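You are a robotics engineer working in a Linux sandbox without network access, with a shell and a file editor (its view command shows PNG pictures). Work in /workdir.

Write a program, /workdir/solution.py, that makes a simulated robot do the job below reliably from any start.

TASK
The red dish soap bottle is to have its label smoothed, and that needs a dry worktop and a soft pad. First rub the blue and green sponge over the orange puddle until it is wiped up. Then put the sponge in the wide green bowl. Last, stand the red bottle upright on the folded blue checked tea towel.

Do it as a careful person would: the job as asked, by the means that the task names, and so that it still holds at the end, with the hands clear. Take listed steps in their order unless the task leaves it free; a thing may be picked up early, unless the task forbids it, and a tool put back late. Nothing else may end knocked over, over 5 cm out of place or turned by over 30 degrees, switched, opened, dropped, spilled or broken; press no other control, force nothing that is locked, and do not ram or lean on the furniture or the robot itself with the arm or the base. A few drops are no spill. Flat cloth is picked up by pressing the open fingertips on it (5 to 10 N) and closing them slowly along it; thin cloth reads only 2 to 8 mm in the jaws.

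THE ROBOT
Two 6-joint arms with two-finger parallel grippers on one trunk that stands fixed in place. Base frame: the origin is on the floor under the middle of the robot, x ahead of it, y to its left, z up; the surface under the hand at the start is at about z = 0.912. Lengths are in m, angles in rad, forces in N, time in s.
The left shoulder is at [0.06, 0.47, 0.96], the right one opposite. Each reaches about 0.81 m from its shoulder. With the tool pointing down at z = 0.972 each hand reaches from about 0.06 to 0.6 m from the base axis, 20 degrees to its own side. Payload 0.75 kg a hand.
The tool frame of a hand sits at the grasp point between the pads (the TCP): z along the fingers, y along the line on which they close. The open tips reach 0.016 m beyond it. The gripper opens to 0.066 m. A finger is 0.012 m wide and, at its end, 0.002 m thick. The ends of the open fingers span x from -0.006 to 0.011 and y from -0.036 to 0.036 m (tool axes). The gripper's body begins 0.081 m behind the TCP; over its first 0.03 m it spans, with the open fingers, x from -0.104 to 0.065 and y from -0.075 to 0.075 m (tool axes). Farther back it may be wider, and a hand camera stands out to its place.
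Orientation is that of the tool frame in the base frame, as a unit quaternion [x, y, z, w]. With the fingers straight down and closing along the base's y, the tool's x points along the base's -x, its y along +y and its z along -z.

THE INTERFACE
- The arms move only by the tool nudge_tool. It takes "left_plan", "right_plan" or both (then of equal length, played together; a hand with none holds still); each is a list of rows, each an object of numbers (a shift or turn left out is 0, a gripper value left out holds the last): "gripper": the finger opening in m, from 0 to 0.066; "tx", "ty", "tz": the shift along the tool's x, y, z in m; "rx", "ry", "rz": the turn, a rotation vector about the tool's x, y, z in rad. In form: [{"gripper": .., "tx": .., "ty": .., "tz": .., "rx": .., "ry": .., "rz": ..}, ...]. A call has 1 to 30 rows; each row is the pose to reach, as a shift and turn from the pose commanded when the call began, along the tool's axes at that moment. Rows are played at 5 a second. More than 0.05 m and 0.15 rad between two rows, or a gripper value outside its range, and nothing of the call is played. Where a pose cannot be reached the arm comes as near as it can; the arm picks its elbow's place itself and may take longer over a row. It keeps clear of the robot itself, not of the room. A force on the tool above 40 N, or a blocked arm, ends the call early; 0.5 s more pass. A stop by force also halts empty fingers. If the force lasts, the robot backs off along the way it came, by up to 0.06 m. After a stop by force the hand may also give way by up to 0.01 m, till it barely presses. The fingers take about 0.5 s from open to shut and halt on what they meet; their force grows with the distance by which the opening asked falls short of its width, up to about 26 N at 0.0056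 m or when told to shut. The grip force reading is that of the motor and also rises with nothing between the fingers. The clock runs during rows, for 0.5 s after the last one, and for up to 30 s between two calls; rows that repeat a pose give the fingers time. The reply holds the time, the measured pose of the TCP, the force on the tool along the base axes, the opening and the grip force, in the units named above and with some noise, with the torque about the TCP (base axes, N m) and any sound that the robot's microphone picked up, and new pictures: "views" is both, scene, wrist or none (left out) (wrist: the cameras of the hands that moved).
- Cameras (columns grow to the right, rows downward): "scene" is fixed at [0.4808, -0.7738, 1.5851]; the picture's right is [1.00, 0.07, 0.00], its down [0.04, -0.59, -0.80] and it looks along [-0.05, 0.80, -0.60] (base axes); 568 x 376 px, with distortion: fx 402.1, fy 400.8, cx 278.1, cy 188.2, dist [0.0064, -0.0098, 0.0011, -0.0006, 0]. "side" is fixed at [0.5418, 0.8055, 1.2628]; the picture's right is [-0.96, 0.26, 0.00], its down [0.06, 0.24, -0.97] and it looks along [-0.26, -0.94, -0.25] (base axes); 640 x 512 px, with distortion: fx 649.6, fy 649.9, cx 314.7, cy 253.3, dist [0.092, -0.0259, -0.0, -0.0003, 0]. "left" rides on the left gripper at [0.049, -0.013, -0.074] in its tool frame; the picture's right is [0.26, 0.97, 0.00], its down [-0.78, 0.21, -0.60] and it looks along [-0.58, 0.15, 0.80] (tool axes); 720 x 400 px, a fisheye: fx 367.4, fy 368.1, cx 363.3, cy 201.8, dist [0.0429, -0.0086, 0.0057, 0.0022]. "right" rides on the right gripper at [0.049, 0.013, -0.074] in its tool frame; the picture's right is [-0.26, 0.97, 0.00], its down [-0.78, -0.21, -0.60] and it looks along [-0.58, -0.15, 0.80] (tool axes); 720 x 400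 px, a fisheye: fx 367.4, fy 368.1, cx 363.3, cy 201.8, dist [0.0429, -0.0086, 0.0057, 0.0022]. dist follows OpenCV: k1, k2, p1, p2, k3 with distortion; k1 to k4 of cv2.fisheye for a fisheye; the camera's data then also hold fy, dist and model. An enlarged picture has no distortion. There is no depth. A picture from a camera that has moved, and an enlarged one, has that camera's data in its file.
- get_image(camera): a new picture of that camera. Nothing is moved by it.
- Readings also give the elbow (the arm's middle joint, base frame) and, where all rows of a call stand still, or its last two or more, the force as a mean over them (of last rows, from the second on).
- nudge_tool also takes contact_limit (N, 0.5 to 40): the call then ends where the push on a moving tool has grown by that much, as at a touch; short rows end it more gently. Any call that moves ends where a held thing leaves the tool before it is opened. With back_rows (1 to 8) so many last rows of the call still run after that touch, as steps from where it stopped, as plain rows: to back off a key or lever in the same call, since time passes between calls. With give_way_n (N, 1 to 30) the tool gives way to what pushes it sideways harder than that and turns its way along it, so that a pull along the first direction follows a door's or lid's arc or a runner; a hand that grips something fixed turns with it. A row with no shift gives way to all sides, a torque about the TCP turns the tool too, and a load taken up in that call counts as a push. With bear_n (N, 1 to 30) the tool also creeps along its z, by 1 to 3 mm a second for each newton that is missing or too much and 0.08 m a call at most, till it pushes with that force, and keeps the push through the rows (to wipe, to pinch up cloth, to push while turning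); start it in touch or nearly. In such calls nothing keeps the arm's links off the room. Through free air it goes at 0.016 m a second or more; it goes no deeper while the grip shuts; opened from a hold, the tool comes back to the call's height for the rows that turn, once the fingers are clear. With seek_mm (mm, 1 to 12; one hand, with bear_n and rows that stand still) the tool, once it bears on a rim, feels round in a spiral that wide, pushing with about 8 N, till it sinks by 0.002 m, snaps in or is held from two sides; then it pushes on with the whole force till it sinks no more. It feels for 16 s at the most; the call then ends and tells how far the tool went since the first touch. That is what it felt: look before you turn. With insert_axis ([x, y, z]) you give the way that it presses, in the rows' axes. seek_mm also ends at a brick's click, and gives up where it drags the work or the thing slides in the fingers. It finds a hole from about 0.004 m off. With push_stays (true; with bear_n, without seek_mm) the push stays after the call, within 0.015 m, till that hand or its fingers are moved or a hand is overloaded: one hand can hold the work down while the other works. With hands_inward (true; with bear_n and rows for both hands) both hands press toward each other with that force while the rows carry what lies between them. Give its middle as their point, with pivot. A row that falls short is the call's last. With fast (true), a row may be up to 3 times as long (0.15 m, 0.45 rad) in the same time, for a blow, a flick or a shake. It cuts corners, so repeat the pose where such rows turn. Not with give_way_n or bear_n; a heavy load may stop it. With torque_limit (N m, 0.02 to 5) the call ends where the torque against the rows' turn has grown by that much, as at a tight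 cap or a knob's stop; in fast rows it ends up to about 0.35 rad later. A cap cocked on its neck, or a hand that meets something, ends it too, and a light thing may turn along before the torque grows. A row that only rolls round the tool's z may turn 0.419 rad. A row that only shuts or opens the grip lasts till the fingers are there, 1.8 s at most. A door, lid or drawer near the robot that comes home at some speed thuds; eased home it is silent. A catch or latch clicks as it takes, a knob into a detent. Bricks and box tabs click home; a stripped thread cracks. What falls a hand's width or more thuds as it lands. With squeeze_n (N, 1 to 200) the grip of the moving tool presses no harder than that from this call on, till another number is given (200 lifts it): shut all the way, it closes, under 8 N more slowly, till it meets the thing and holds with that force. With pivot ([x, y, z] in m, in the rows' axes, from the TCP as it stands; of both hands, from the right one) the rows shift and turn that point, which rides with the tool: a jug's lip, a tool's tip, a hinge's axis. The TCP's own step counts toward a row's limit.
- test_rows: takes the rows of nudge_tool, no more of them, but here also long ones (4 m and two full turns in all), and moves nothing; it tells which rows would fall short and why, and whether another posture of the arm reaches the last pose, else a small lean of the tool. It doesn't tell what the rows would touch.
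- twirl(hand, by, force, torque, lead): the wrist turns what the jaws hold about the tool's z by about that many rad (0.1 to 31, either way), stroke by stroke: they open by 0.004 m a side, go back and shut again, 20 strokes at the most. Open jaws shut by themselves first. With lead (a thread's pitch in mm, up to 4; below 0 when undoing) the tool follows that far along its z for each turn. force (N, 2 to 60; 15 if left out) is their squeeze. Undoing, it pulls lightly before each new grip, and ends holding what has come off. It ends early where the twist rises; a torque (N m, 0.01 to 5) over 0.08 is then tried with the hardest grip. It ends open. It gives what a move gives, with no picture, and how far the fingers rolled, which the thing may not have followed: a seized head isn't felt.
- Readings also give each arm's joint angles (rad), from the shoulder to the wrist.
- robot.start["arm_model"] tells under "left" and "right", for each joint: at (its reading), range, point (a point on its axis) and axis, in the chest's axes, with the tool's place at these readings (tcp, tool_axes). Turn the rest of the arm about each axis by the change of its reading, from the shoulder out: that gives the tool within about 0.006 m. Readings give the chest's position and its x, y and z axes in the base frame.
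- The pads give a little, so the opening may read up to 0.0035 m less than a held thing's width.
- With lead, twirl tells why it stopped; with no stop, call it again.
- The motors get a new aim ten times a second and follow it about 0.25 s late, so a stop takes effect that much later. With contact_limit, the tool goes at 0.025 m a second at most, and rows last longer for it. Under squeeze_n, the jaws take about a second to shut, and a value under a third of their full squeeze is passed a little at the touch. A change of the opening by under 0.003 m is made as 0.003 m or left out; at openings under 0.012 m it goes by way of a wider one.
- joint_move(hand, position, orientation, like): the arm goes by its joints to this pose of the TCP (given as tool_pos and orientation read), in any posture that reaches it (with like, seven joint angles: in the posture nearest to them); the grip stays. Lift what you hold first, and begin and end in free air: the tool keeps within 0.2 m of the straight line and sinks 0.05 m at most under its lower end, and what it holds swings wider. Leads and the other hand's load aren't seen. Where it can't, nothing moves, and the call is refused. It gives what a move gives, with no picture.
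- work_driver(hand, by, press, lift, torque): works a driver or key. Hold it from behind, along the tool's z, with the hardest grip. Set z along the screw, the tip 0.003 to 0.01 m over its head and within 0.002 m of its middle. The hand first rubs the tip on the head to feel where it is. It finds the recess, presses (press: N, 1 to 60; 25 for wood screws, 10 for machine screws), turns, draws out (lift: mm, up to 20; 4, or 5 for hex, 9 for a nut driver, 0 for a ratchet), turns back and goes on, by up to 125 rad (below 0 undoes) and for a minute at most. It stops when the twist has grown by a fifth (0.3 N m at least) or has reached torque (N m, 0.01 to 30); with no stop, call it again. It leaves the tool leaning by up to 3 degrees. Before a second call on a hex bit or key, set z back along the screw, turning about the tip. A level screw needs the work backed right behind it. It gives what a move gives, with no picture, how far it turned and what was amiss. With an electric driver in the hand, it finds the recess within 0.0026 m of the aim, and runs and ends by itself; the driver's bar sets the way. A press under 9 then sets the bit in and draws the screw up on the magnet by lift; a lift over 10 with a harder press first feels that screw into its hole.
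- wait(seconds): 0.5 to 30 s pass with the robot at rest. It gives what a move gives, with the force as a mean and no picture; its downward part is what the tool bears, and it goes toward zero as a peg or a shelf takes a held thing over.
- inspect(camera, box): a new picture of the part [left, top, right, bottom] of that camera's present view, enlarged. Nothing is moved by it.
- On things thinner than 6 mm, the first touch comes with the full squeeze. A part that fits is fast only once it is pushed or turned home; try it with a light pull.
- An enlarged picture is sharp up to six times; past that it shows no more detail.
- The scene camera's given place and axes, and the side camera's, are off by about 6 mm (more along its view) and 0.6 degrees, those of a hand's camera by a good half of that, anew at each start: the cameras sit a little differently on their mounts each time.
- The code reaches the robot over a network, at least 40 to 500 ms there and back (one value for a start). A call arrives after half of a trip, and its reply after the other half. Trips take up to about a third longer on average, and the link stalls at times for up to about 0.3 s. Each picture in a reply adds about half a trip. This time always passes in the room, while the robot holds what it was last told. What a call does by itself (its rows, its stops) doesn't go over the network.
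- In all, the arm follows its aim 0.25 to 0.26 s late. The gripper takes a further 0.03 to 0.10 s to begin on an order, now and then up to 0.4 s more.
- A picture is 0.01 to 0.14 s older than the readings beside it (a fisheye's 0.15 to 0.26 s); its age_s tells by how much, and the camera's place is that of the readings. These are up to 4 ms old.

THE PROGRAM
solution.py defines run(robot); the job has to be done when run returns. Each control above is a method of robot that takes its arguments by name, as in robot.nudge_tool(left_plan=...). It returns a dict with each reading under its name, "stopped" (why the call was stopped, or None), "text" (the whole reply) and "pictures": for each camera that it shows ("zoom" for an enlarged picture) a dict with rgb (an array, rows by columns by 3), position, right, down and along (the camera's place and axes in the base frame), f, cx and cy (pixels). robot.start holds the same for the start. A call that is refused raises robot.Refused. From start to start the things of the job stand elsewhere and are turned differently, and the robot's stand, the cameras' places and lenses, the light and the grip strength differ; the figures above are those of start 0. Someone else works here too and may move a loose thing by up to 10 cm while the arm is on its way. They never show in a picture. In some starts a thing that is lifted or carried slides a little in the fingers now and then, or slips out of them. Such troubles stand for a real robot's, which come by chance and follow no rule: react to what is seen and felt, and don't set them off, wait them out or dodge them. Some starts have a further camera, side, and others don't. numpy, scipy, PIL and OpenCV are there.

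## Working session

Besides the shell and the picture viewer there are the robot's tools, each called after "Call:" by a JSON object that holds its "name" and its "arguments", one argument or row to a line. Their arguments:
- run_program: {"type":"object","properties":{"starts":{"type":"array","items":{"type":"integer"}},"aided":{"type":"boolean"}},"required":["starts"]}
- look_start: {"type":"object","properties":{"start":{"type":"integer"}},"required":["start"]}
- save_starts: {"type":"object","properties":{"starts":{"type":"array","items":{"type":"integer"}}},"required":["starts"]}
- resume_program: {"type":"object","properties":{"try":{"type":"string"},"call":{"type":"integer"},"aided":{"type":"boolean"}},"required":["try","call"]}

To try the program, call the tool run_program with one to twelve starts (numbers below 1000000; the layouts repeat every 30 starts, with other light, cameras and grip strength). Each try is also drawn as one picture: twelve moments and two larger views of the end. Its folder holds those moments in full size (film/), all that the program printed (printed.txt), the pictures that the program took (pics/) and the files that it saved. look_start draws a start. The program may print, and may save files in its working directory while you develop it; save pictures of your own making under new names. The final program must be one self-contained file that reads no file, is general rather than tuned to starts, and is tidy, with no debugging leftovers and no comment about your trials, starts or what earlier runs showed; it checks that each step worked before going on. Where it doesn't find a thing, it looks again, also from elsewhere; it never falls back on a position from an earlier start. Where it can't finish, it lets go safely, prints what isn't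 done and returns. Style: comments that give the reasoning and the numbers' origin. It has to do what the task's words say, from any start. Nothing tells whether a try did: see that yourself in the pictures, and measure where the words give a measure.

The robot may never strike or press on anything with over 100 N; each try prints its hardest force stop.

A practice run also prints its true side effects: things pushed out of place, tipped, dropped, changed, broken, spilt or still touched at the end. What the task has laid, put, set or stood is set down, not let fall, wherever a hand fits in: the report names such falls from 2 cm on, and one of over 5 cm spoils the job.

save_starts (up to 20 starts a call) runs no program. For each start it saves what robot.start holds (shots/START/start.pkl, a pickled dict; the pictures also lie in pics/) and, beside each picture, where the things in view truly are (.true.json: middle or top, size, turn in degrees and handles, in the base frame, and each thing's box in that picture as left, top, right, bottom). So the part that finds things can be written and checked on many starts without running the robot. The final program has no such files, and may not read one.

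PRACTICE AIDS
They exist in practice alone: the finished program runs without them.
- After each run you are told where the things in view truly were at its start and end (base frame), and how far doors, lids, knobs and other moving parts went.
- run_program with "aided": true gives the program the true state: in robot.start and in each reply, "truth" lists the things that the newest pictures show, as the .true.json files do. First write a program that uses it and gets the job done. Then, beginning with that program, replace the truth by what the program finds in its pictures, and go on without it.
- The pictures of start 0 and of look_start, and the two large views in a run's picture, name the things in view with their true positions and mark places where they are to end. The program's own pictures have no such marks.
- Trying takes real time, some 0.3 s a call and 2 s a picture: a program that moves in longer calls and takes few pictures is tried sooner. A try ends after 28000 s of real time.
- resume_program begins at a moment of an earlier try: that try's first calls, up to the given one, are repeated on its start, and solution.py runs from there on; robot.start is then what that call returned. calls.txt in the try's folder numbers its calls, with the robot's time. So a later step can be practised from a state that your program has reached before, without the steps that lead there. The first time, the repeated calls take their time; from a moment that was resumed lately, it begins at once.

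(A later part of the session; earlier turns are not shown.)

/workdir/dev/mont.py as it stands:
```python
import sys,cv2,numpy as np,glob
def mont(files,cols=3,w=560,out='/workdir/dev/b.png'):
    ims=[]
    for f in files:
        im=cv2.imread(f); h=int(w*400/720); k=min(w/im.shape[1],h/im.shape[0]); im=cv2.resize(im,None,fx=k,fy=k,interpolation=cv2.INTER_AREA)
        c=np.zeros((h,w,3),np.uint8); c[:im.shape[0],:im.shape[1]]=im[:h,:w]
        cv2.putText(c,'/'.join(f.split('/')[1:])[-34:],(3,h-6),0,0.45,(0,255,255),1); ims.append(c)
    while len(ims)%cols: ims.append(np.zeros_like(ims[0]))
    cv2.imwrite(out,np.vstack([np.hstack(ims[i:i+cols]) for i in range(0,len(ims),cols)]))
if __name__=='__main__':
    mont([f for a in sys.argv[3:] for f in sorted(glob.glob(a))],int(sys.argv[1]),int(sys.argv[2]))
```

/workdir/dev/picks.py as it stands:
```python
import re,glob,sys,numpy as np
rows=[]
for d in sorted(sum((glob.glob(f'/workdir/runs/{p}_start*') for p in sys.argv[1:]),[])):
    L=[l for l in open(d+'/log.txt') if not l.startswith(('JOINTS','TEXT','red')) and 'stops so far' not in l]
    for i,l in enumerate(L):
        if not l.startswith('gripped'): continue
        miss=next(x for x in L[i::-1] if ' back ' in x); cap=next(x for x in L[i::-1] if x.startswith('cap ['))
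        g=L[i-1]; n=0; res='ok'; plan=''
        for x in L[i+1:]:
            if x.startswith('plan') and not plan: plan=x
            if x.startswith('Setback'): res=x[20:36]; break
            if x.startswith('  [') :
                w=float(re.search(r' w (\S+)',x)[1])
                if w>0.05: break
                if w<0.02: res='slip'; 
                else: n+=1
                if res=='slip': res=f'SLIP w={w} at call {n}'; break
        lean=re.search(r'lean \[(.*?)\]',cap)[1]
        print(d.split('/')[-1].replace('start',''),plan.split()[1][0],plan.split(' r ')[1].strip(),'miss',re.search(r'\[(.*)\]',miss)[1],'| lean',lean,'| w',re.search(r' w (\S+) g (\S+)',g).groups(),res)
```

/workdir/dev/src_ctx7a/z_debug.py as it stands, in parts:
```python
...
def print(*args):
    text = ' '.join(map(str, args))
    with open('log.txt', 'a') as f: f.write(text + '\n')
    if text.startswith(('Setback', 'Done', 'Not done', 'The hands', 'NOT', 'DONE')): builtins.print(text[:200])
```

```bash
cd /workdir && cp solution.py dev/final_v1.py && R=runs/040_start271840/pics; python3 dev/mont.py 4 480 $R/072_scene.png $R/083_right.png $R/094_scene.png $R/115_left.png $R/123_scene.png $R/146_left.png $R/154_scene.png $R/156_scene.png $R/165_left.png $R/168_left.png $R/178_scene.png $R/181_side.png && cp dev/b.png dev/b1.png; python3 dev/picks.py 032 034 036 037 | cut -c1-170
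```

```text
032_424 r 0.675 -> 0.724 miss -0.9 -1.2 -0.2 | lean -0.  -0.1 | w ('0.0265', '32.8') ok
032_424 l 0.497 -> 0.474 miss -1.2  0.1 -0.  | lean -0.5 -0.3 | w ('0.0265', '32.8') ok
032_425 l 0.566 -> 0.402 miss -0.6 -0.5  1.5 | lean -2.6  2.8 | w ('0.0269', '32.8') ok
032_429 l 0.605 -> 0.446 miss  1.7  0.5 -0.5 | lean  2.3 -5.3 | w ('0.0267', '32.9') ok
032_500 r 0.671 -> 0.723 miss  1.2 -1.9 -0.8 | lean  0.5 -3.3 | w ('0.0265', '32.6') ok
032_500 l 0.464 -> 0.473 miss  1.3 -1.7 -0.7 | lean -2.1  1.  | w ('0.0266', '32.9') ok
032_511 l 0.631 -> 0.464 miss  3.6  0.7 -0.3 | lean  3.1 -4.2 | w ('0.0264', '32.6') ok
032_522 l 0.667 -> 0.479 miss -1.2 -1.  -0.7 | lean -2.2 -0.2 | w ('0.0264', '32.2') SLIP w=0.0144 at call 1
032_522 l 0.664 -> 0.479 miss -1.   0.1 -1.  | lean -1.9 -0.4 | w ('0.0264', '33.2') ok
032_533 l 0.669 -> 0.451 miss -0.7  0.8 -0.9 | lean -0.7 -1.3 | w ('0.0265', '28.9') ok
032_544 r 0.666 -> 0.722 miss -1.1  1.5 -0.1 | lean  0.4 -0.1 | w ('0.0265', '32.5') SLIP w=0.0 at call 1
032_544 r 0.666 -> 0.722 miss -1.4 -0.6 -0.8 | lean  0.3 -0.3 | w ('0.0265', '33.5') SLIP w=0.0 at call 1
032_544 r 0.665 -> 0.722 miss -2.   2.  -0.3 | lean 0.3 0.1 | w ('0.0265', '32.7') SLIP w=0.0 at call 1
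032_544 r 0.663 -> 0.722 miss 0.1 0.1 0.3 | lean 0.5 0.2 | w ('0.0265', '33.4') SLIP w=0.0137 at call 1
032_544 r 0.661 -> 0.722 miss  0.9 -1.2 -1.1 | lean  0.5 -0.7 | w ('0.0261', '33.4') ok
032_544 l 0.508 -> 0.472 miss  0.6  0.9 -0.8 | lean 0.4 0.5 | w ('0.0265', '32.6') ok
032_555 r 0.717 -> 0.730 miss  0.5 -0.9 -0.9 | lean  1.9 -1.9 | w ('0.0265', '33.4') ok
032_555 l 0.477 -> 0.466 miss  1.6 -1.8 -1.1 | lean -2.3 -0.4 | w ('0.0265', '32.9') ok
032_566 l 0.620 -> 0.418 miss  1.8  1.4 -1.3 | lean -1.2 -1.6 | w ('0.0264', '26.2') ok
032_577 r 0.688 -> 0.724 miss -0.1 -0.7 -1.7 | lean 2.9 0.  | w ('0.0264', '33.0') ok
032_577 l 0.552 -> 0.535 miss -1.9 -0.2 -0.7 | lean  2.2 -1.7 | w ('0.0266', '33.4') ok
032_588 r 0.736 -> 0.733 miss -0.4  1.1 -0.5 | lean  2.  -1.1 | w ('0.0264', '32.9') ok
032_588 l 0.641 -> 0.490 miss  1.2 -0.4 -0.9 | lean  2.7 -1.8 | w ('0.0266', '32.6') ok
034_600 l 0.609 -> 0.419 miss -0.1 -1.7 -1.8 | lean -0.4  0.7 | w ('0.0264', '32.7') ok
034_601 l 0.644 -> 0.461 miss  0.1  1.8 -0.8 | lean  3.1 -4.6 | w ('0.0264', '33.5') ok
034_601 l 0.443 -> 0.466 miss 0.1 0.5 0.2 | lean  4.5 -2.8 | w ('0.0267', '33.3') ok
034_602 l 0.673 -> 0.388 miss -2.  -0.7 -1.3 | lean -0.5  1.3 | w ('0.0265', '25.4') SLIP w=0.0 at call 3
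034_602 l 0.600 -> 0.405 miss -1.2 -0.7 -0.3 | lean -0.6  0.8 | w ('0.0266', '25.1') SLIP w=0.0141 at call 1
034_602 l 0.598 -> 0.405 miss  1.3 -1.   0.3 | lean 0.  1.1 | w ('0.0268', '25.1') SLIP w=0.0 at call 1
034_602 l 0.595 -> 0.405 miss -1.2 -0.1 -0.8 | lean -0.4  0.9 | w ('0.0265', '25.2') ok
034_603 r 0.694 -> 0.723 miss -1.   0.7 -0.6 | lean  0.6 -2.2 | w ('0.0266', '33.2') SLIP w=0.0121 at call 2
034_603 r 0.688 -> 0.724 miss -1.6  0.5 -0.9 | lean  1.6 -2.  | w ('0.0264', '32.8') ok
034_603 l 0.549 -> 0.530 miss -0.3 -0.4 -0.8 | lean -0.7 -2.8 | w ('0.0266', '32.6') ok
034_604 r 0.671 -> 0.671 miss -1.7 -0.4 -0.4 | lean -0.2  0.3 | w ('0.0266', '27.7') ok
034_604 l 0.637 -> 0.463 miss -1.6  0.  -0.2 | lean  0.4 -0.1 | w ('0.0266', '27.7') SLIP w=0.0139 at call 1
034_604 l 0.633 -> 0.463 miss  1.5 -0.1 -0.7 | lean 0.3 0.1 | w ('0.0266', '27.8') ok
034_605 l 0.566 -> 0.402 miss  0.2  1.  -0.9 | lean -3.2  1.7 | w ('0.0264', '32.1') ok
034_607 r 0.689 -> 0.723 miss -0.  -0.9 -1.7 | lean  3.5 -0.2 | w ('0.0262', '32.7') ok
034_607 l 0.562 -> 0.537 miss  0.6 -0.2  0.1 | lean  1.8 -1.1 | w ('0.0266', '32.9') ok
034_608 r 0.728 -> 0.728 miss 0.9 0.1 0.2 | lean  1.6 -1.5 | w ('0.0266', '33.5') ok
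034_608 l 0.636 -> 0.491 miss -0.3 -0.  -0.7 | lean  1.  -3.9 | w ('0.0266', '33.0') ok
034_609 l 0.612 -> 0.457 miss  1.5  0.9 -0.9 | lean  2.6 -4.7 | w ('0.0265', '27.6') ok
034_610 r 0.752 -> 0.751 miss -1.4 -1.3 -0.  | lean  3.4 -0.8 | w ('0.0267', '20.7') ok
034_610 l 0.506 -> 0.511 miss  0.4 -0.3 -0.5 | lean -1.6  2.2 | w ('0.0267', '20.7') ok
036_600 l 0.606 -> 0.415 miss -1.3  0.3 -1.6 | lean -0.9  0.4 | w ('0.0263', '32.8') ok
036_606 r 0.756 -> 0.753 miss  0.3  0.2 -0.5 | lean  3.9 -1.9 | w ('0.0265', '32.7') can't be brought
036_607 r 0.688 -> 0.723 miss  0.1 -1.5 -2.1 | lean 2.5 0.6 | w ('0.0262', '33.1') ok
036_607 l 0.562 -> 0.537 miss -1.2 -0.4 -1.  | lean  1.  -0.4 | w ('0.0266', '33.3') ok
036_610 r 0.752 -> 0.751 miss  0.9 -0.1 -2.2 | lean  3.4 -0.3 | w ('0.0264', '20.8') ok
036_610 l 0.507 -> 0.514 miss -0.3 -0.9 -0.5 | lean -1.9  2.1 | w ('0.0267', '21.0') ok
036_613 r 0.695 -> 0.722 miss -1.5 -0.5 -0.  | lean  1.1 -0.2 | w ('0.0265', '32.2') ok
036_613 l 0.508 -> 0.478 miss -0.5 -0.1 -0.6 | lean -0.  -2.4 | w ('0.0265', '32.6') ok
036_618 r 0.739 -> 0.737 miss -1.6 -0.3  0.4 | lean  1.8 -0.9 | w ('0.0269', '23.2') SLIP w=0.0139 at call 1
036_618 r 0.746 -> 0.744 miss -0.8  1.5 -0.3 | lean  0.7 -0.8 | w ('0.0266', '23.0') ok
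036_618 l 0.642 -> 0.483 miss -0.4  1.9 -0.3 | lean  2.4 -1.4 | w ('0.0267', '23.1') ok
036_619 l 0.580 -> 0.402 miss -1.4  1.8 -0.4 | lean -0.3  1.2 | w ('0.0265', '25.2') ok
036_627 l 0.654 -> 0.408 miss -1.7 -0.5 -0.2 | lean  1.3 -7.2 | w ('0.0267', '32.7') ok
037_606 l 0.728 -> 0.727 miss -0.   1.3 -0.5 | lean -0.8 -2.7 | w ('0.0267', '32.8') ok
037_606 r 0.690 -> 0.688 miss -0.7 -0.7 -0.5 | lean  3.9 -1.  | w ('0.0265', '33.3') ok
037_606 l 0.639 -> 0.512 miss  0.7  1.7 -0.7 | lean -1.2 -2.2 | w ('0.0267', '33.4') ok
037_633 r 0.691 -> 0.722 miss  1.7  1.7 -0.2 | lean  1.1 -1.9 | w ('0.0266', '33.4') ok
037_633 l 0.559 -> 0.531 miss -0.3 -0.9 -1.3 | lean  1.2 -3.5 | w ('0.0266', '32.9') ok
037_636 l 0.727 -> 0.725 miss  0.4  0.8 -0.4 | lean -0.5 -2.5 | w ('0.0266', '22.6') SLIP w=0.0135 at call 1
037_636 l 0.745 -> 0.744 miss  0.8  1.4 -0.4 | lean -0.5 -2.6 | w ('0.0266', '22.8') SLIP w=0.0129 at call 1
037_636 l 0.744 -> 0.744 miss -0.3  1.4  0.3 | lean -0.7 -2.8 | w ('0.0268', '22.7') ok
037_636 r 0.759 -> 0.759 miss -0.4 -1.7 -0.7 | lean  3.2 -1.5 | w ('0.0266', '22.8') ok
037_636 l 0.523 -> 0.511 miss  0.5  0.2 -0.8 | lean -1.  -2.7 | w ('0.0264', '22.8') ok
037_637 r 0.689 -> 0.722 miss -0.3 -0.  -1.5 | lean 3.3 0.1 | w ('0.0262', '32.9') ok
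037_637 l 0.540 -> 0.531 miss -1.7  0.6 -0.4 | lean  2.3 -1.1 | w ('0.0267', '33.1') ok
037_640 r 0.748 -> 0.745 miss  0.8  0.9 -0.4 | lean  3.7 -0.9 | w ('0.0266', '33.2') SLIP w=0.0 at call 1
037_640 r 0.756 -> 0.755 miss  0.5 -1.  -1.2 | lean  3.2 -0.4 | w ('0.0266', '33.8') ok
037_640 l 0.508 -> 0.506 miss -1.2 -2.  -1.  | lean -2.2  1.6 | w ('0.0266', '32.6') ok
037_645 r 0.716 -> 0.721 miss  1.4 -1.1 -0.9 | lean  1.6 -2.  | w ('0.0264', '27.7') ok
037_645 l 0.471 -> 0.473 miss  0.6  0.1 -0.5 | lean -2.1 -0.  | w ('0.0267', '28.3') ok
037_648 l 0.678 -> 0.675 miss 0.5 0.9 0.1 | lean  2.3 -1.4 | w ('0.0267', '32.9') SLIP w=0.0134 at call 1
037_648 r 0.741 -> 0.738 miss -1.5 -0.5 -0.1 | lean  1.8 -1.6 | w ('0.0265', '33.0') SLIP w=0.0136 at call 1
037_648 r 0.745 -> 0.744 miss -1.6  0.1 -0.9 | lean  0.3 -0.9 | w ('0.0265', '32.7') ok
037_648 l 0.653 -> 0.494 miss  2.6  1.3 -0.6 | lean  2.4 -1.3 | w ('0.0265', '32.7') ok
037_658 r 0.623 -> 0.727 miss -1.5  0.4  0.1 | lean  0.4 -0.3 | w ('0.0266', '32.9') ok
037_658 l 0.445 -> 0.430 miss  0.5  1.2 -1.2 | lean -0.1 -4.2 | w ('0.0265', '33.4') ok
```

View /workdir/dev/b1.png

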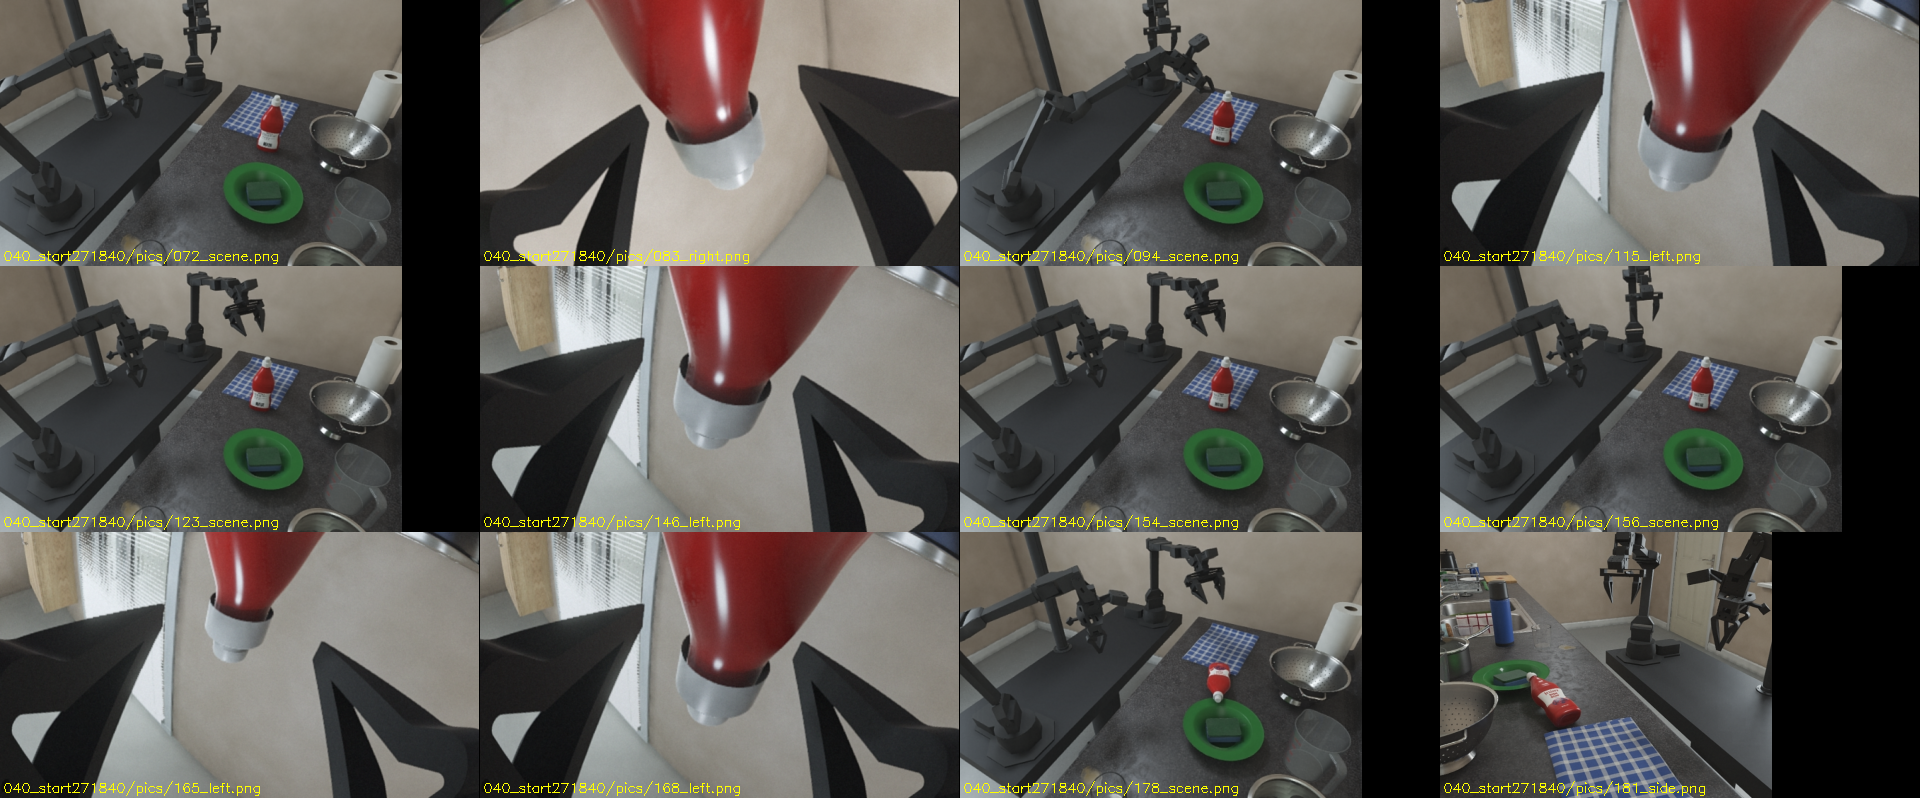

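```bash
cd /workdir && awk '{printf "%s:%s:%s ", $1,$2,substr($4,1,3)} END{print ""}' runs/040_start512346/calls.txt | cut -c 900-3300; echo; cat > solution.py <<'EOF'
import numpy as np
def run(robot):
    s = robot.start
    for side in ("left",):
        print({k: s[k] for k in s if k.startswith(side) and 'joint' not in k}, s.get('stopped'))
    for cam in ("scene", "side", "left"):
        r = robot.get_image(camera=cam)
        for t in r.get("truth", []):
            if isinstance(t, dict) and ('bottle' in str(t.get('name')) or 'towel' in str(t.get('name'))):
                print(cam, str(t)[:600])
    if not isinstance(r.get("truth"), list): print(str(r.get("truth"))[:1500])
EOF
```

```text
40.7:nud 76:141.0:get 77:141.6:get 78:142.3:get 79:146.3:nud 80:146.5:get 81:150.3:nud 82:150.6:get 83:154.2:nud 84:154.4:get 85:157.0:joi 86:158.8:nud 87:159.0:get 88:161.3:nud 89:161.5:get 90:163.5:nud 91:163.8:get 92:166.2:nud 93:167.9:nud 94:169.9:nud 95:171.4:nud 96:173.0:nud 97:174.3:nud 98:175.9:nud 99:177.4:nud 100:177.7:get 101:179.9:nud 102:182.6:nud 103:184.7:nud 104:187.6:nud 105:190.0:joi 106:193.6:nud 107:193.8:get 108:194.4:get 109:195.1:get 110:198.7:nud 111:199.0:get 112:201.5:joi 113:203.3:nud 114:203.6:get 115:205.7:nud 116:206.0:get 117:208.0:nud 118:208.3:get 119:210.5:nud 120:212.1:nud 121:214.1:nud 122:215.5:nud 123:218.2:nud 124:220.2:nud 125:223.2:nud 126:225.6:joi 127:225.8:get 128:229.3:nud 129:229.5:get 130:230.1:get 131:230.8:get 132:234.3:nud 133:234.6:get 134:237.1:joi 135:238.9:nud 136:239.2:get 137:241.4:nud 138:241.6:get 139:243.6:nud 140:243.9:get 141:245.4:nud 142:245.7:get 143:247.3:nud 144:247.6:get 145:249.9:nud 146:251.5:nud 147:253.5:nud 148:255.1:nud 149:256.7:nud 150:258.3:nud 151:259.9:nud 152:260.2:get 153:262.4:nud 154:265.2:nud 155:267.1:nud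 156:270.1:nud 157:272.5:joi 158:275.7:nud 159:275.9:get 160:276.5:get 161:277.1:get 162:280.4:nud 163:280.7:get 164:283.9:nud 165:284.1:get 166:287.1:nud 167:287.4:get 168:290.1:joi 169:291.9:nud 170:292.2:get 171:294.3:nud 172:294.6:get 173:296.6:nud 174:296.8:get 175:299.0:nud 176:300.7:nud 177:302.9:nud 178:304.5:nud 179:306.6:nud 180:308.2:nud 181:310.3:nud 182:312.6:nud 183:315.5:nud 184:317.9:joi 185:318.2:get 186:321.2:nud 187:321.5:get 188:322.2:get 189:322.6:get 190:323.0:get 191:323.5:get 192:324.2:get 193:324.9:get 194:325.6:get 195:326.3:get 196:330.2:nud 197:330.4:get 198:331.6:get 199:335.0:nud 200:335.3:get 201:335.8:get 202:336.5:get 203:337.1:get 204:337.8:get 205:338.5:get 206:342.3:nud 207:342.5:get 208:343.7:get 209:347.2:nud 210:347.4:get 211:348.0:get 212:348.7:get 213:349.3:get 214:350.0:get 215:350.6:get 216:354.5:nud 217:354.8:get 218:356.0:get 219:359.4:nud 220:359.7:get 221:360.2:get 222:360.9:get 223:361.6:get 224:362.3:get 225:362.9:get 226:366.8:nud 227:367.1:get 228:368.2:get 229:371.7:nud 230:371.9:get 231:372.6:get 232:373.2:get 233:373.9:get 234:374.6:get 235:375.3:get 236:379.2:nud 237:379.4:get 238:380.7:get 239:384.1:nud 240:384.4:get 241:385.0:get 242:385.6:get 243:386.3:get 244:387.1:get 245:387.7:get 246:391.7:nud 247:392.0:get 248:393.
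```

Call:
{"name": "resume_program", "arguments": {
  "try": "040_start271840",
  "call": 146,
  "aided": true
}}

```text
start 271840: the program ran to its end; ended at 260 s after 3 calls; force stops 0; side effects: spare soap is still touched; picture: runs/041_start271840/film.png
truly, at the start (base frame, m): block sponge middle [0.377, -0.235, 0.928]; pasta bowl middle [0.65, -0.2, 0.934], turned -90.0 degrees; dish soap squeeze bottle middle [0.601, 0.043, 1.024], turned -174.0 degrees; tea towel middle [0.518, 0.25, 0.915], its own corners [[0.393, 0.092, 0.913], [0.398, 0.093, 0.915], [0.397, 0.1, 0.916], [0.397, 0.105, 0.918]], 26% lying open; dishwasher program dial middle [0.335, -0.395, 0.795], turned to 0.0 degrees (shut 0.0, open 240.0)
truly, at the end (base frame, m): block sponge middle [0.654, -0.197, 0.938]; pasta bowl middle [0.65, -0.2, 0.934], turned -90.0 degrees; dish soap squeeze bottle middle [0.555, 0.065, 1.057], turned -170.0 degrees; tea towel middle [0.518, 0.25, 0.915], its own corners [[0.393, 0.092, 0.913], [0.398, 0.093, 0.915], [0.397, 0.1, 0.916], [0.399, 0.103, 0.918]], 26% lying open; colander middle [0.84, 0.08, 0.974], turned -80.0 degrees; top left unit drawer middle [0.606, 0.17, 0.776], slid to 0.0 (shut 0.0, open 0.6); dishwasher program dial middle [0.335, -0.395, 0.795], turned to 0.0 degrees (shut 0.0, open 240.0); tumbler middle [0.49, -0.54, 0.958], turned -90.0 degrees
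truly, parts that move: dishwasher program dial turns from 0 (shut) to 240 (open) degrees: 0 at the start, 0 to 0 on the way, 0 at the end; top left unit drawer slides from 0 (shut) to 600 (open) mm: 0 at the start, 0 to 0 on the way, 0 at the end; second left unit drawer slides from 0 (shut) to 600 (open) mm: 0 at the start, 0 to 0 on the way, 0 at the end; dial turns from 0 (shut) to 355 (open) degrees: 0 at the start, 0 to 0 on the way, 0 at the end
{'left_tool_pos': [0.5667, 0.0656, 1.1398], 'left_orientation': [0.225, 0.666, -0.242, 0.669], 'left_wrist_force': [3.6, -3.6, -14.8], 'left_mean force': [2.72, -2.7, -14.77], 'left_moment': [-0.28, -0.22, 0.02], 'left_gripper_width': 0.0266, 'left_grasp_force': 33.2, 'left_elbow': [0.1849, 0.37, 1.221]} None
scene {'name': 'dish soap squeeze bottle', 'centre': [0.555, 0.065, 1.056], 'size': [0.078, 0.05, 0.225], 'yaw': -170.0, 'tilt': 2, 'foot_top_z': [0.942, 1.17]}
scene {'name': 'tea towel', 'centre': [0.518, 0.25, 0.915], 'corners': [[0.647, 0.407, 0.913], [0.419, 0.422, 0.914], [0.393, 0.092, 0.913], [0.624, 0.081, 0.913]], 'top_z': 0.928, 'own_corners': [[0.393, 0.092, 0.913], [0.398, 0.093, 0.915], [0.397, 0.1, 0.916], [0.399, 0.103, 0.918]], 'lies_open': 0.26}
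side {'name': 'dish soap squeeze bottle', 'centre': [0.555, 0.065, 1.057], 'size': [0.078, 0.05, 0.225], 'yaw': -170.0, 'tilt': 2, 'foot_top_z': [0.943, 1.171]}
side {'name': 'tea towel', 'centre': [0.518, 0.25, 0.915], 'corners': [[0.647, 0.407, 0.913], [0.419, 0.422, 0.914], [0.393, 0.092, 0.913], [0.624, 0.081, 0.913]], 'top_z': 0.928, 'own_corners': [[0.393, 0.092, 0.913], [0.398, 0.093, 0.915], [0.397, 0.1, 0.916], [0.399, 0.103, 0.918]], 'lies_open': 0.26}
left {'name': 'dish soap squeeze bottle', 'centre': [0.555, 0.065, 1.057], 'size': [0.078, 0.05, 0.225], 'yaw': -170.0, 'tilt': 2, 'foot_top_z': [0.943, 1.171]}
left {'name': 'tea towel', 'centre': [0.518, 0.25, 0.915], 'corners': [[0.647, 0.407, 0.913], [0.419, 0.422, 0.914], [0.393, 0.092, 0.913], [0.624, 0.081, 0.913]], 'top_z': 0.928, 'own_corners': [[0.393, 0.092, 0.913], [0.398, 0.093, 0.915], [0.397, 0.1, 0.916], [0.399, 0.103, 0.918]], 'lies_open': 0.26}
```

Call:
{"name": "resume_program", "arguments": {
  "try": "040_start271840",
  "call": 147,
  "aided": true
}}

```text
start 271840: the program ran to its end; ended at 262 s after 3 calls; force stops 0; side effects: spare soap tipped; spare soap was dropped, not set down; dish soap squeeze bottle was let fall 7 cm into its place; picture: runs/042_start271840/film.png
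truly, at the start (base frame, m): block sponge middle [0.377, -0.235, 0.928]; pasta bowl middle [0.65, -0.2, 0.934], turned -90.0 degrees; dish soap squeeze bottle middle [0.601, 0.043, 1.024], turned -174.0 degrees; tea towel middle [0.518, 0.25, 0.915], its own corners [[0.393, 0.092, 0.913], [0.398, 0.093, 0.915], [0.397, 0.1, 0.916], [0.397, 0.105, 0.918]], 26% lying open; dishwasher program dial middle [0.335, -0.395, 0.795], turned to 0.0 degrees (shut 0.0, open 240.0)
truly, at the end (base frame, m): block sponge middle [0.659, -0.213, 0.937]; pasta bowl middle [0.655, -0.215, 0.934], turned -91.0 degrees; dish soap squeeze bottle middle [0.587, -0.036, 0.956], turned -165.0 degrees; tea towel middle [0.518, 0.25, 0.915], its own corners [[0.393, 0.092, 0.913], [0.398, 0.093, 0.915], [0.397, 0.1, 0.916], [0.399, 0.103, 0.918]], 26% lying open; colander middle [0.84, 0.08, 0.974], turned -80.0 degrees; dishwasher program dial middle [0.335, -0.395, 0.795], turned to 0.0 degrees (shut 0.0, open 240.0); top left unit drawer middle [0.606, 0.17, 0.776], slid to 0.0 (shut 0.0, open 0.6); tumbler middle [0.49, -0.54, 0.958], turned -90.0 degrees
truly, parts that move: dishwasher program dial turns from 0 (shut) to 240 (open) degrees: 0 at the start, 0 to 0 on the way, 0 at the end; top left unit drawer slides from 0 (shut) to 600 (open) mm: 0 at the start, 0 to 0 on the way, 0 at the end
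{'left_tool_pos': [0.5637, 0.0889, 1.152], 'left_orientation': [0.21, 0.662, -0.239, 0.679], 'left_wrist_force': [-2.2, 0.6, -1.6], 'left_mean force': [14.49, -11.39, -2.37], 'left_moment': [-0.16, -0.12, 0.02], 'left_gripper_width': 0.0, 'left_grasp_force': 26.0, 'left_elbow': [0.1749, 0.383, 1.23]} stopped in row 4 (left hand): the held thing left the tool; the commanded pose is now the measured one
scene {'name': 'dish soap squeeze bottle', 'centre': [0.587, -0.036, 0.956], 'size': [0.078, 0.05, 0.225], 'yaw': -165.0, 'tilt': 79, 'foot_top_z': [0.909, 1.003]}
scene {'name': 'tea towel', 'centre': [0.518, 0.25, 0.915], 'corners': [[0.647, 0.407, 0.913], [0.419, 0.422, 0.914], [0.393, 0.092, 0.913], [0.624, 0.082, 0.913]], 'top_z': 0.928, 'own_corners': [[0.393, 0.092, 0.913], [0.398, 0.093, 0.915], [0.397, 0.1, 0.916], [0.399, 0.103, 0.918]], 'lies_open': 0.26}
side {'name': 'dish soap squeeze bottle', 'centre': [0.587, -0.036, 0.956], 'size': [0.078, 0.05, 0.225], 'yaw': -165.0, 'tilt': 79, 'foot_top_z': [0.909, 1.003]}
side {'name': 'tea towel', 'centre': [0.518, 0.25, 0.915], 'corners': [[0.647, 0.407, 0.913], [0.419, 0.422, 0.914], [0.393, 0.092, 0.913], [0.624, 0.082, 0.913]], 'top_z': 0.928, 'own_corners': [[0.393, 0.092, 0.913], [0.398, 0.093, 0.915], [0.397, 0.1, 0.916], [0.399, 0.103, 0.918]], 'lies_open': 0.26}
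left {'name': 'dish soap squeeze bottle', 'centre': [0.587, -0.036, 0.956], 'size': [0.078, 0.05, 0.225], 'yaw': -165.0, 'tilt': 79, 'foot_top_z': [0.909, 1.003]}
left {'name': 'tea towel', 'centre': [0.518, 0.25, 0.915], 'corners': [[0.647, 0.407, 0.913], [0.419, 0.422, 0.914], [0.393, 0.092, 0.913], [0.624, 0.082, 0.913]], 'top_z': 0.928, 'own_corners': [[0.393, 0.092, 0.913], [0.398, 0.093, 0.915], [0.397, 0.1, 0.916], [0.399, 0.103, 0.918]], 'lies_open': 0.26}
```

Call:
{"name": "resume_program", "arguments": {
  "try": "040_start512346",
  "call": 180,
  "aided": true
}}

```text
start 512346: the program ran to its end; ended at 309 s after 3 calls; force stops 0; side effects: spare soap is still touched; picture: runs/043_start512346/film.png
truly, at the start (base frame, m): block sponge middle [0.488, -0.197, 0.928]; pasta bowl middle [0.65, -0.2, 0.934], turned -90.0 degrees; dish soap squeeze bottle middle [0.638, 0.029, 1.024], turned 169.0 degrees; tea towel middle [0.518, 0.25, 0.915], its own corners [[0.393, 0.092, 0.913], [0.398, 0.093, 0.915], [0.397, 0.1, 0.916], [0.397, 0.105, 0.918]], 26% lying open; dishwasher program dial middle [0.335, -0.395, 0.795], turned to 0.0 degrees (shut 0.0, open 240.0)
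truly, at the end (base frame, m): block sponge middle [0.679, -0.198, 0.946]; pasta bowl middle [0.657, -0.202, 0.934], turned -94.0 degrees; dish soap squeeze bottle middle [0.549, 0.084, 1.048], turned 174.0 degrees; tea towel middle [0.518, 0.25, 0.915], its own corners [[0.393, 0.092, 0.913], [0.399, 0.093, 0.915], [0.397, 0.1, 0.916], [0.398, 0.105, 0.918]], 26% lying open; colander middle [0.84, 0.08, 0.974], turned -80.0 degrees; top left unit drawer middle [0.606, 0.17, 0.776], slid to 0.0 (shut 0.0, open 0.6); dishwasher program dial middle [0.335, -0.395, 0.795], turned to 0.0 degrees (shut 0.0, open 240.0); tumbler middle [0.49, -0.54, 0.958], turned -90.0 degrees
truly, parts that move: dishwasher program dial turns from 0 (shut) to 240 (open) degrees: 0 at the start, 0 to 0 on the way, 0 at the end; top left unit drawer slides from 0 (shut) to 600 (open) mm: 0 at the start, 0 to 0 on the way, 0 at the end; second left unit drawer slides from 0 (shut) to 600 (open) mm: 0 at the start, 0 to 0 on the way, 0 at the end; dial turns from 0 (shut) to 355 (open) degrees: 0 at the start, 0 to 0 on the way, 0 at the end
{'left_tool_pos': [0.5442, 0.0714, 1.1479], 'left_orientation': [0.235, 0.638, -0.247, 0.691], 'left_wrist_force': [17.2, -15.4, -5.4], 'left_mean force': [17.19, -14.74, -5.37], 'left_moment': [0.24, 0.35, 0.06], 'left_gripper_width': 0.0252, 'left_grasp_force': 31.0, 'left_elbow': [0.172, 0.3788, 1.23]} None
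scene {'name': 'dish soap squeeze bottle', 'centre': [0.549, 0.084, 1.048], 'size': [0.078, 0.05, 0.225], 'yaw': 174.0, 'tilt': 2, 'foot_top_z': [0.934, 1.161]}
scene {'name': 'tea towel', 'centre': [0.518, 0.25, 0.915], 'corners': [[0.647, 0.407, 0.913], [0.419, 0.422, 0.914], [0.393, 0.092, 0.913], [0.624, 0.08, 0.913]], 'top_z': 0.928, 'own_corners': [[0.393, 0.092, 0.913], [0.399, 0.093, 0.915], [0.397, 0.1, 0.916], [0.398, 0.105, 0.918]], 'lies_open': 0.26}
side {'name': 'dish soap squeeze bottle', 'centre': [0.549, 0.084, 1.048], 'size': [0.078, 0.05, 0.225], 'yaw': 174.0, 'tilt': 2, 'foot_top_z': [0.934, 1.162]}
side {'name': 'tea towel', 'centre': [0.518, 0.25, 0.915], 'corners': [[0.647, 0.407, 0.913], [0.419, 0.422, 0.914], [0.393, 0.092, 0.913], [0.624, 0.08, 0.913]], 'top_z': 0.928, 'own_corners': [[0.393, 0.092, 0.913], [0.399, 0.093, 0.915], [0.397, 0.1, 0.916], [0.398, 0.105, 0.918]], 'lies_open': 0.26}
left {'name': 'dish soap squeeze bottle', 'centre': [0.549, 0.084, 1.048], 'size': [0.078, 0.05, 0.225], 'yaw': 174.0, 'tilt': 2, 'foot_top_z': [0.934, 1.162]}
left {'name': 'tea towel', 'centre': [0.518, 0.25, 0.915], 'corners': [[0.647, 0.407, 0.913], [0.419, 0.422, 0.914], [0.393, 0.092, 0.913], [0.624, 0.08, 0.913]], 'top_z': 0.928, 'own_corners': [[0.393, 0.092, 0.913], [0.399, 0.093, 0.915], [0.397, 0.1, 0.916], [0.398, 0.105, 0.918]], 'lies_open': 0.26}
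```

Call:
{"name": "resume_program", "arguments": {
  "try": "040_start512346",
  "call": 181,
  "aided": true
}}

```text
start 512346: the program ran to its end; ended at 312 s after 3 calls; force stops 0; side effects: spare soap tipped; picture: runs/044_start512346/film.png
truly, at the start (base frame, m): block sponge middle [0.488, -0.197, 0.928]; pasta bowl middle [0.65, -0.2, 0.934], turned -90.0 degrees; dish soap squeeze bottle middle [0.638, 0.029, 1.024], turned 169.0 degrees; tea towel middle [0.518, 0.25, 0.915], its own corners [[0.393, 0.092, 0.913], [0.398, 0.093, 0.915], [0.397, 0.1, 0.916], [0.397, 0.105, 0.918]], 26% lying open; dishwasher program dial middle [0.335, -0.395, 0.795], turned to 0.0 degrees (shut 0.0, open 240.0)
truly, at the end (base frame, m): block sponge middle [0.679, -0.198, 0.946]; pasta bowl middle [0.657, -0.202, 0.934], turned -94.0 degrees; dish soap squeeze bottle middle [0.573, 0.248, 0.939], turned 173.0 degrees; tea towel middle [0.519, 0.249, 0.915], its own corners [[0.393, 0.091, 0.913], [0.399, 0.092, 0.915], [0.398, 0.099, 0.916], [0.398, 0.104, 0.918]], 26% lying open; colander middle [0.84, 0.08, 0.974], turned -80.0 degrees; dishwasher program dial middle [0.335, -0.395, 0.795], turned to 0.0 degrees (shut 0.0, open 240.0); top left unit drawer middle [0.606, 0.17, 0.776], slid to 0.0 (shut 0.0, open 0.6); tumbler middle [0.49, -0.54, 0.958], turned -90.0 degrees
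truly, parts that move: dishwasher program dial turns from 0 (shut) to 240 (open) degrees: 0 at the start, 0 to 0 on the way, 0 at the end; top left unit drawer slides from 0 (shut) to 600 (open) mm: 0 at the start, 0 to 0 on the way, 0 at the end
{'left_tool_pos': [0.542, 0.0966, 1.1657], 'left_orientation': [0.219, 0.629, -0.242, 0.706], 'left_wrist_force': [-1.7, 1.2, -0.9], 'left_mean force': [13.64, -10.77, -1.38], 'left_moment': [-0.02, -0.13, 0.01], 'left_gripper_width': 0.0, 'left_grasp_force': 24.2, 'left_elbow': [0.16, 0.3928, 1.238]} stopped in row 4 (left hand): the held thing left the tool; the commanded pose is now the measured one
scene {'name': 'dish soap squeeze bottle', 'centre': [0.573, 0.248, 0.939], 'size': [0.078, 0.05, 0.225], 'yaw': 173.0, 'tilt': 91, 'foot_top_z': [0.913, 0.965]}
scene {'name': 'tea towel', 'centre': [0.519, 0.249, 0.915], 'corners': [[0.648, 0.405, 0.913], [0.42, 0.421, 0.914], [0.393, 0.091, 0.913], [0.624, 0.081, 0.913]], 'top_z': 0.928, 'own_corners': [[0.393, 0.091, 0.913], [0.399, 0.092, 0.915], [0.398, 0.099, 0.916], [0.398, 0.104, 0.918]], 'lies_open': 0.26}
side {'name': 'dish soap squeeze bottle', 'centre': [0.573, 0.248, 0.939], 'size': [0.078, 0.05, 0.225], 'yaw': 173.0, 'tilt': 90, 'foot_top_z': [0.913, 0.965]}
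side {'name': 'tea towel', 'centre': [0.519, 0.249, 0.915], 'corners': [[0.648, 0.405, 0.913], [0.42, 0.421, 0.914], [0.393, 0.091, 0.913], [0.624, 0.081, 0.913]], 'top_z': 0.928, 'own_corners': [[0.393, 0.091, 0.913], [0.399, 0.092, 0.915], [0.398, 0.099, 0.916], [0.398, 0.104, 0.918]], 'lies_open': 0.26}
left {'name': 'dish soap squeeze bottle', 'centre': [0.573, 0.248, 0.939], 'size': [0.078, 0.05, 0.225], 'yaw': 173.0, 'tilt': 90, 'foot_top_z': [0.913, 0.965]}
left {'name': 'tea towel', 'centre': [0.519, 0.249, 0.915], 'corners': [[0.648, 0.405, 0.913], [0.42, 0.421, 0.914], [0.393, 0.091, 0.913], [0.624, 0.081, 0.913]], 'top_z': 0.928, 'own_corners': [[0.393, 0.091, 0.913], [0.399, 0.092, 0.915], [0.398, 0.099, 0.916], [0.398, 0.104, 0.918]], 'lies_open': 0.26}
```

```bash
cd /workdir && cat > solution.py <<'EOF'
import numpy as np, cv2
def run(robot):
    p = robot.get_image(camera="side")["pictures"]["side"]
    print(p["position"], p["rgb"].shape)
    def px(p, X):
        d = np.array(X) - p["position"]
        return np.array([p["cx"] + p["f"] * (d @ p["right"]) / (d @ p["along"]), p["cy"] + p["f"] * (d @ p["down"]) / (d @ p["along"])])
    for cam in ("side", "scene"):
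        p = robot.get_image(camera=cam)["pictures"][cam]
        c = np.array([px(p, X) for X in [[0.647, 0.407, 0.913], [0.419, 0.422, 0.914], [0.393, 0.092, 0.913], [0.624, 0.081, 0.913]]])
        h, w = p["rgb"].shape[:2]
        b = [max(0, c[:, 0].min() - 15), max(0, c[:, 1].min() - 15), min(w, c[:, 0].max() + 15), min(h, c[:, 1].max() + 15)]
        z = robot.inspect(camera=cam, box=[int(v) for v in b])["pictures"]["zoom"]
        cv2.imwrite(f"z_{cam}.png", z["rgb"][:, :, ::-1])
EOF
sed -n 1,434p dev/src/b_vision.py | grep -n "def \|^class \|^[A-Z_]* =" 
```

```text
6:class View:
9:    def __init__(self, picture, pose=None):
41:    def given_pose(picture):
45:    def flat(self, points):
50:    def pixels(self, xy):
66:    def project(self, points):
69:    def read(self, image, uv):
75:    def framed(self, uv):
78:    def open_at(self, xy, distance, margin=0.0):
92:    def sees(self, points):
96:    def covers(self, body, points, margin=0.0):
102:class Plan:
109:    def __init__(self, view, height):
116:    def draw(self, mask):
119:    def within(self, body, margin):
122:    def best_match(self, inside, outside, depth_of, size, rim, yaws):
141:def rectangle_depth(length, width):
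145:class Part(NamedTuple):
154:def edge_points(view, part, reach, count=64):
187:def fit_outline(view, parts, guess, spread, reaches):
200:        def misses(scaled):
204:        def residuals(scaled):
219:class Thing:
225:    def __init__(self, place, yaw=0.0, fit=1.0, lean=(0.0, 0.0)):
229:    def put(self, points):
233:class Puddle(Thing):
236:    def __init__(self, points, fit=1.0):
241:def slab(low, high):
245:def ovals(rows):
250:BOWL_BODY = ovals([(BOWL_H, BOWL_R, BOWL_R, 2.0, 48), (0.0, BOWL_FOOT_R, BOWL_FOOT_R)])
252:BOTTLE_PIECES = [ovals(BOTTLE[:3]), ovals(BOTTLE[1:5]),
257:BOTTLE_BODY = np.vstack(BOTTLE_PIECES)
260:def find_bowl(view):
272:def sponge_parts(view, sponge):
276:def find_sponge(view, bowl, height=0.0):
291:def refine_sponge(view, sponge, shift=0.008, lean=0.06, reaches=(24, 14, 8, 4, 3)):
301:def find_towel(view):
317:def bottle_score(view, places, yaw):
329:    def red_at(offsets):
339:def matt_redness(view, place):
345:def bottle_parts(view, redness, bottle):
352:def find_bottle(view, heights=(0.0,)):
375:def refine_bottle(view, bottle):
377:    def posed(x, fit=1.0):
386:    def red_at(offsets, heights):
399:def find_puddle(view):
421:def puddle_offset(view, puddle):
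```

Call:
{"name": "resume_program", "arguments": {
  "try": "040_start271840",
  "call": 147,
  "aided": true
}}

```text
start 271840: the program ran to its end; ended at 263 s after 5 calls; force stops 0; side effects: spare soap tipped; spare soap was dropped, not set down; dish soap squeeze bottle was let fall 7 cm into its place; picture: runs/045_start271840/film.png
truly, at the start (base frame, m): block sponge middle [0.377, -0.235, 0.928]; pasta bowl middle [0.65, -0.2, 0.934], turned -90.0 degrees; dish soap squeeze bottle middle [0.601, 0.043, 1.024], turned -174.0 degrees; tea towel middle [0.518, 0.25, 0.915], its own corners [[0.393, 0.092, 0.913], [0.398, 0.093, 0.915], [0.397, 0.1, 0.916], [0.397, 0.105, 0.918]], 26% lying open; dishwasher program dial middle [0.335, -0.395, 0.795], turned to 0.0 degrees (shut 0.0, open 240.0)
truly, at the end (base frame, m): block sponge middle [0.659, -0.213, 0.937]; pasta bowl middle [0.655, -0.215, 0.934], turned -91.0 degrees; dish soap squeeze bottle middle [0.587, -0.036, 0.956], turned -165.0 degrees; tea towel middle [0.518, 0.25, 0.915], its own corners [[0.393, 0.092, 0.913], [0.398, 0.093, 0.915], [0.397, 0.1, 0.916], [0.399, 0.103, 0.918]], 26% lying open; colander middle [0.84, 0.08, 0.974], turned -80.0 degrees; dishwasher program dial middle [0.335, -0.395, 0.795], turned to 0.0 degrees (shut 0.0, open 240.0); top left unit drawer middle [0.606, 0.17, 0.776], slid to 0.0 (shut 0.0, open 0.6); tumbler middle [0.49, -0.54, 0.958], turned -90.0 degrees
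truly, parts that move: dishwasher program dial turns from 0 (shut) to 240 (open) degrees: 0 at the start, 0 to 0 on the way, 0 at the end; top left unit drawer slides from 0 (shut) to 600 (open) mm: 0 at the start, 0 to 0 on the way, 0 at the end
[0.7494 0.7704 1.3868] (512, 640, 3)
```

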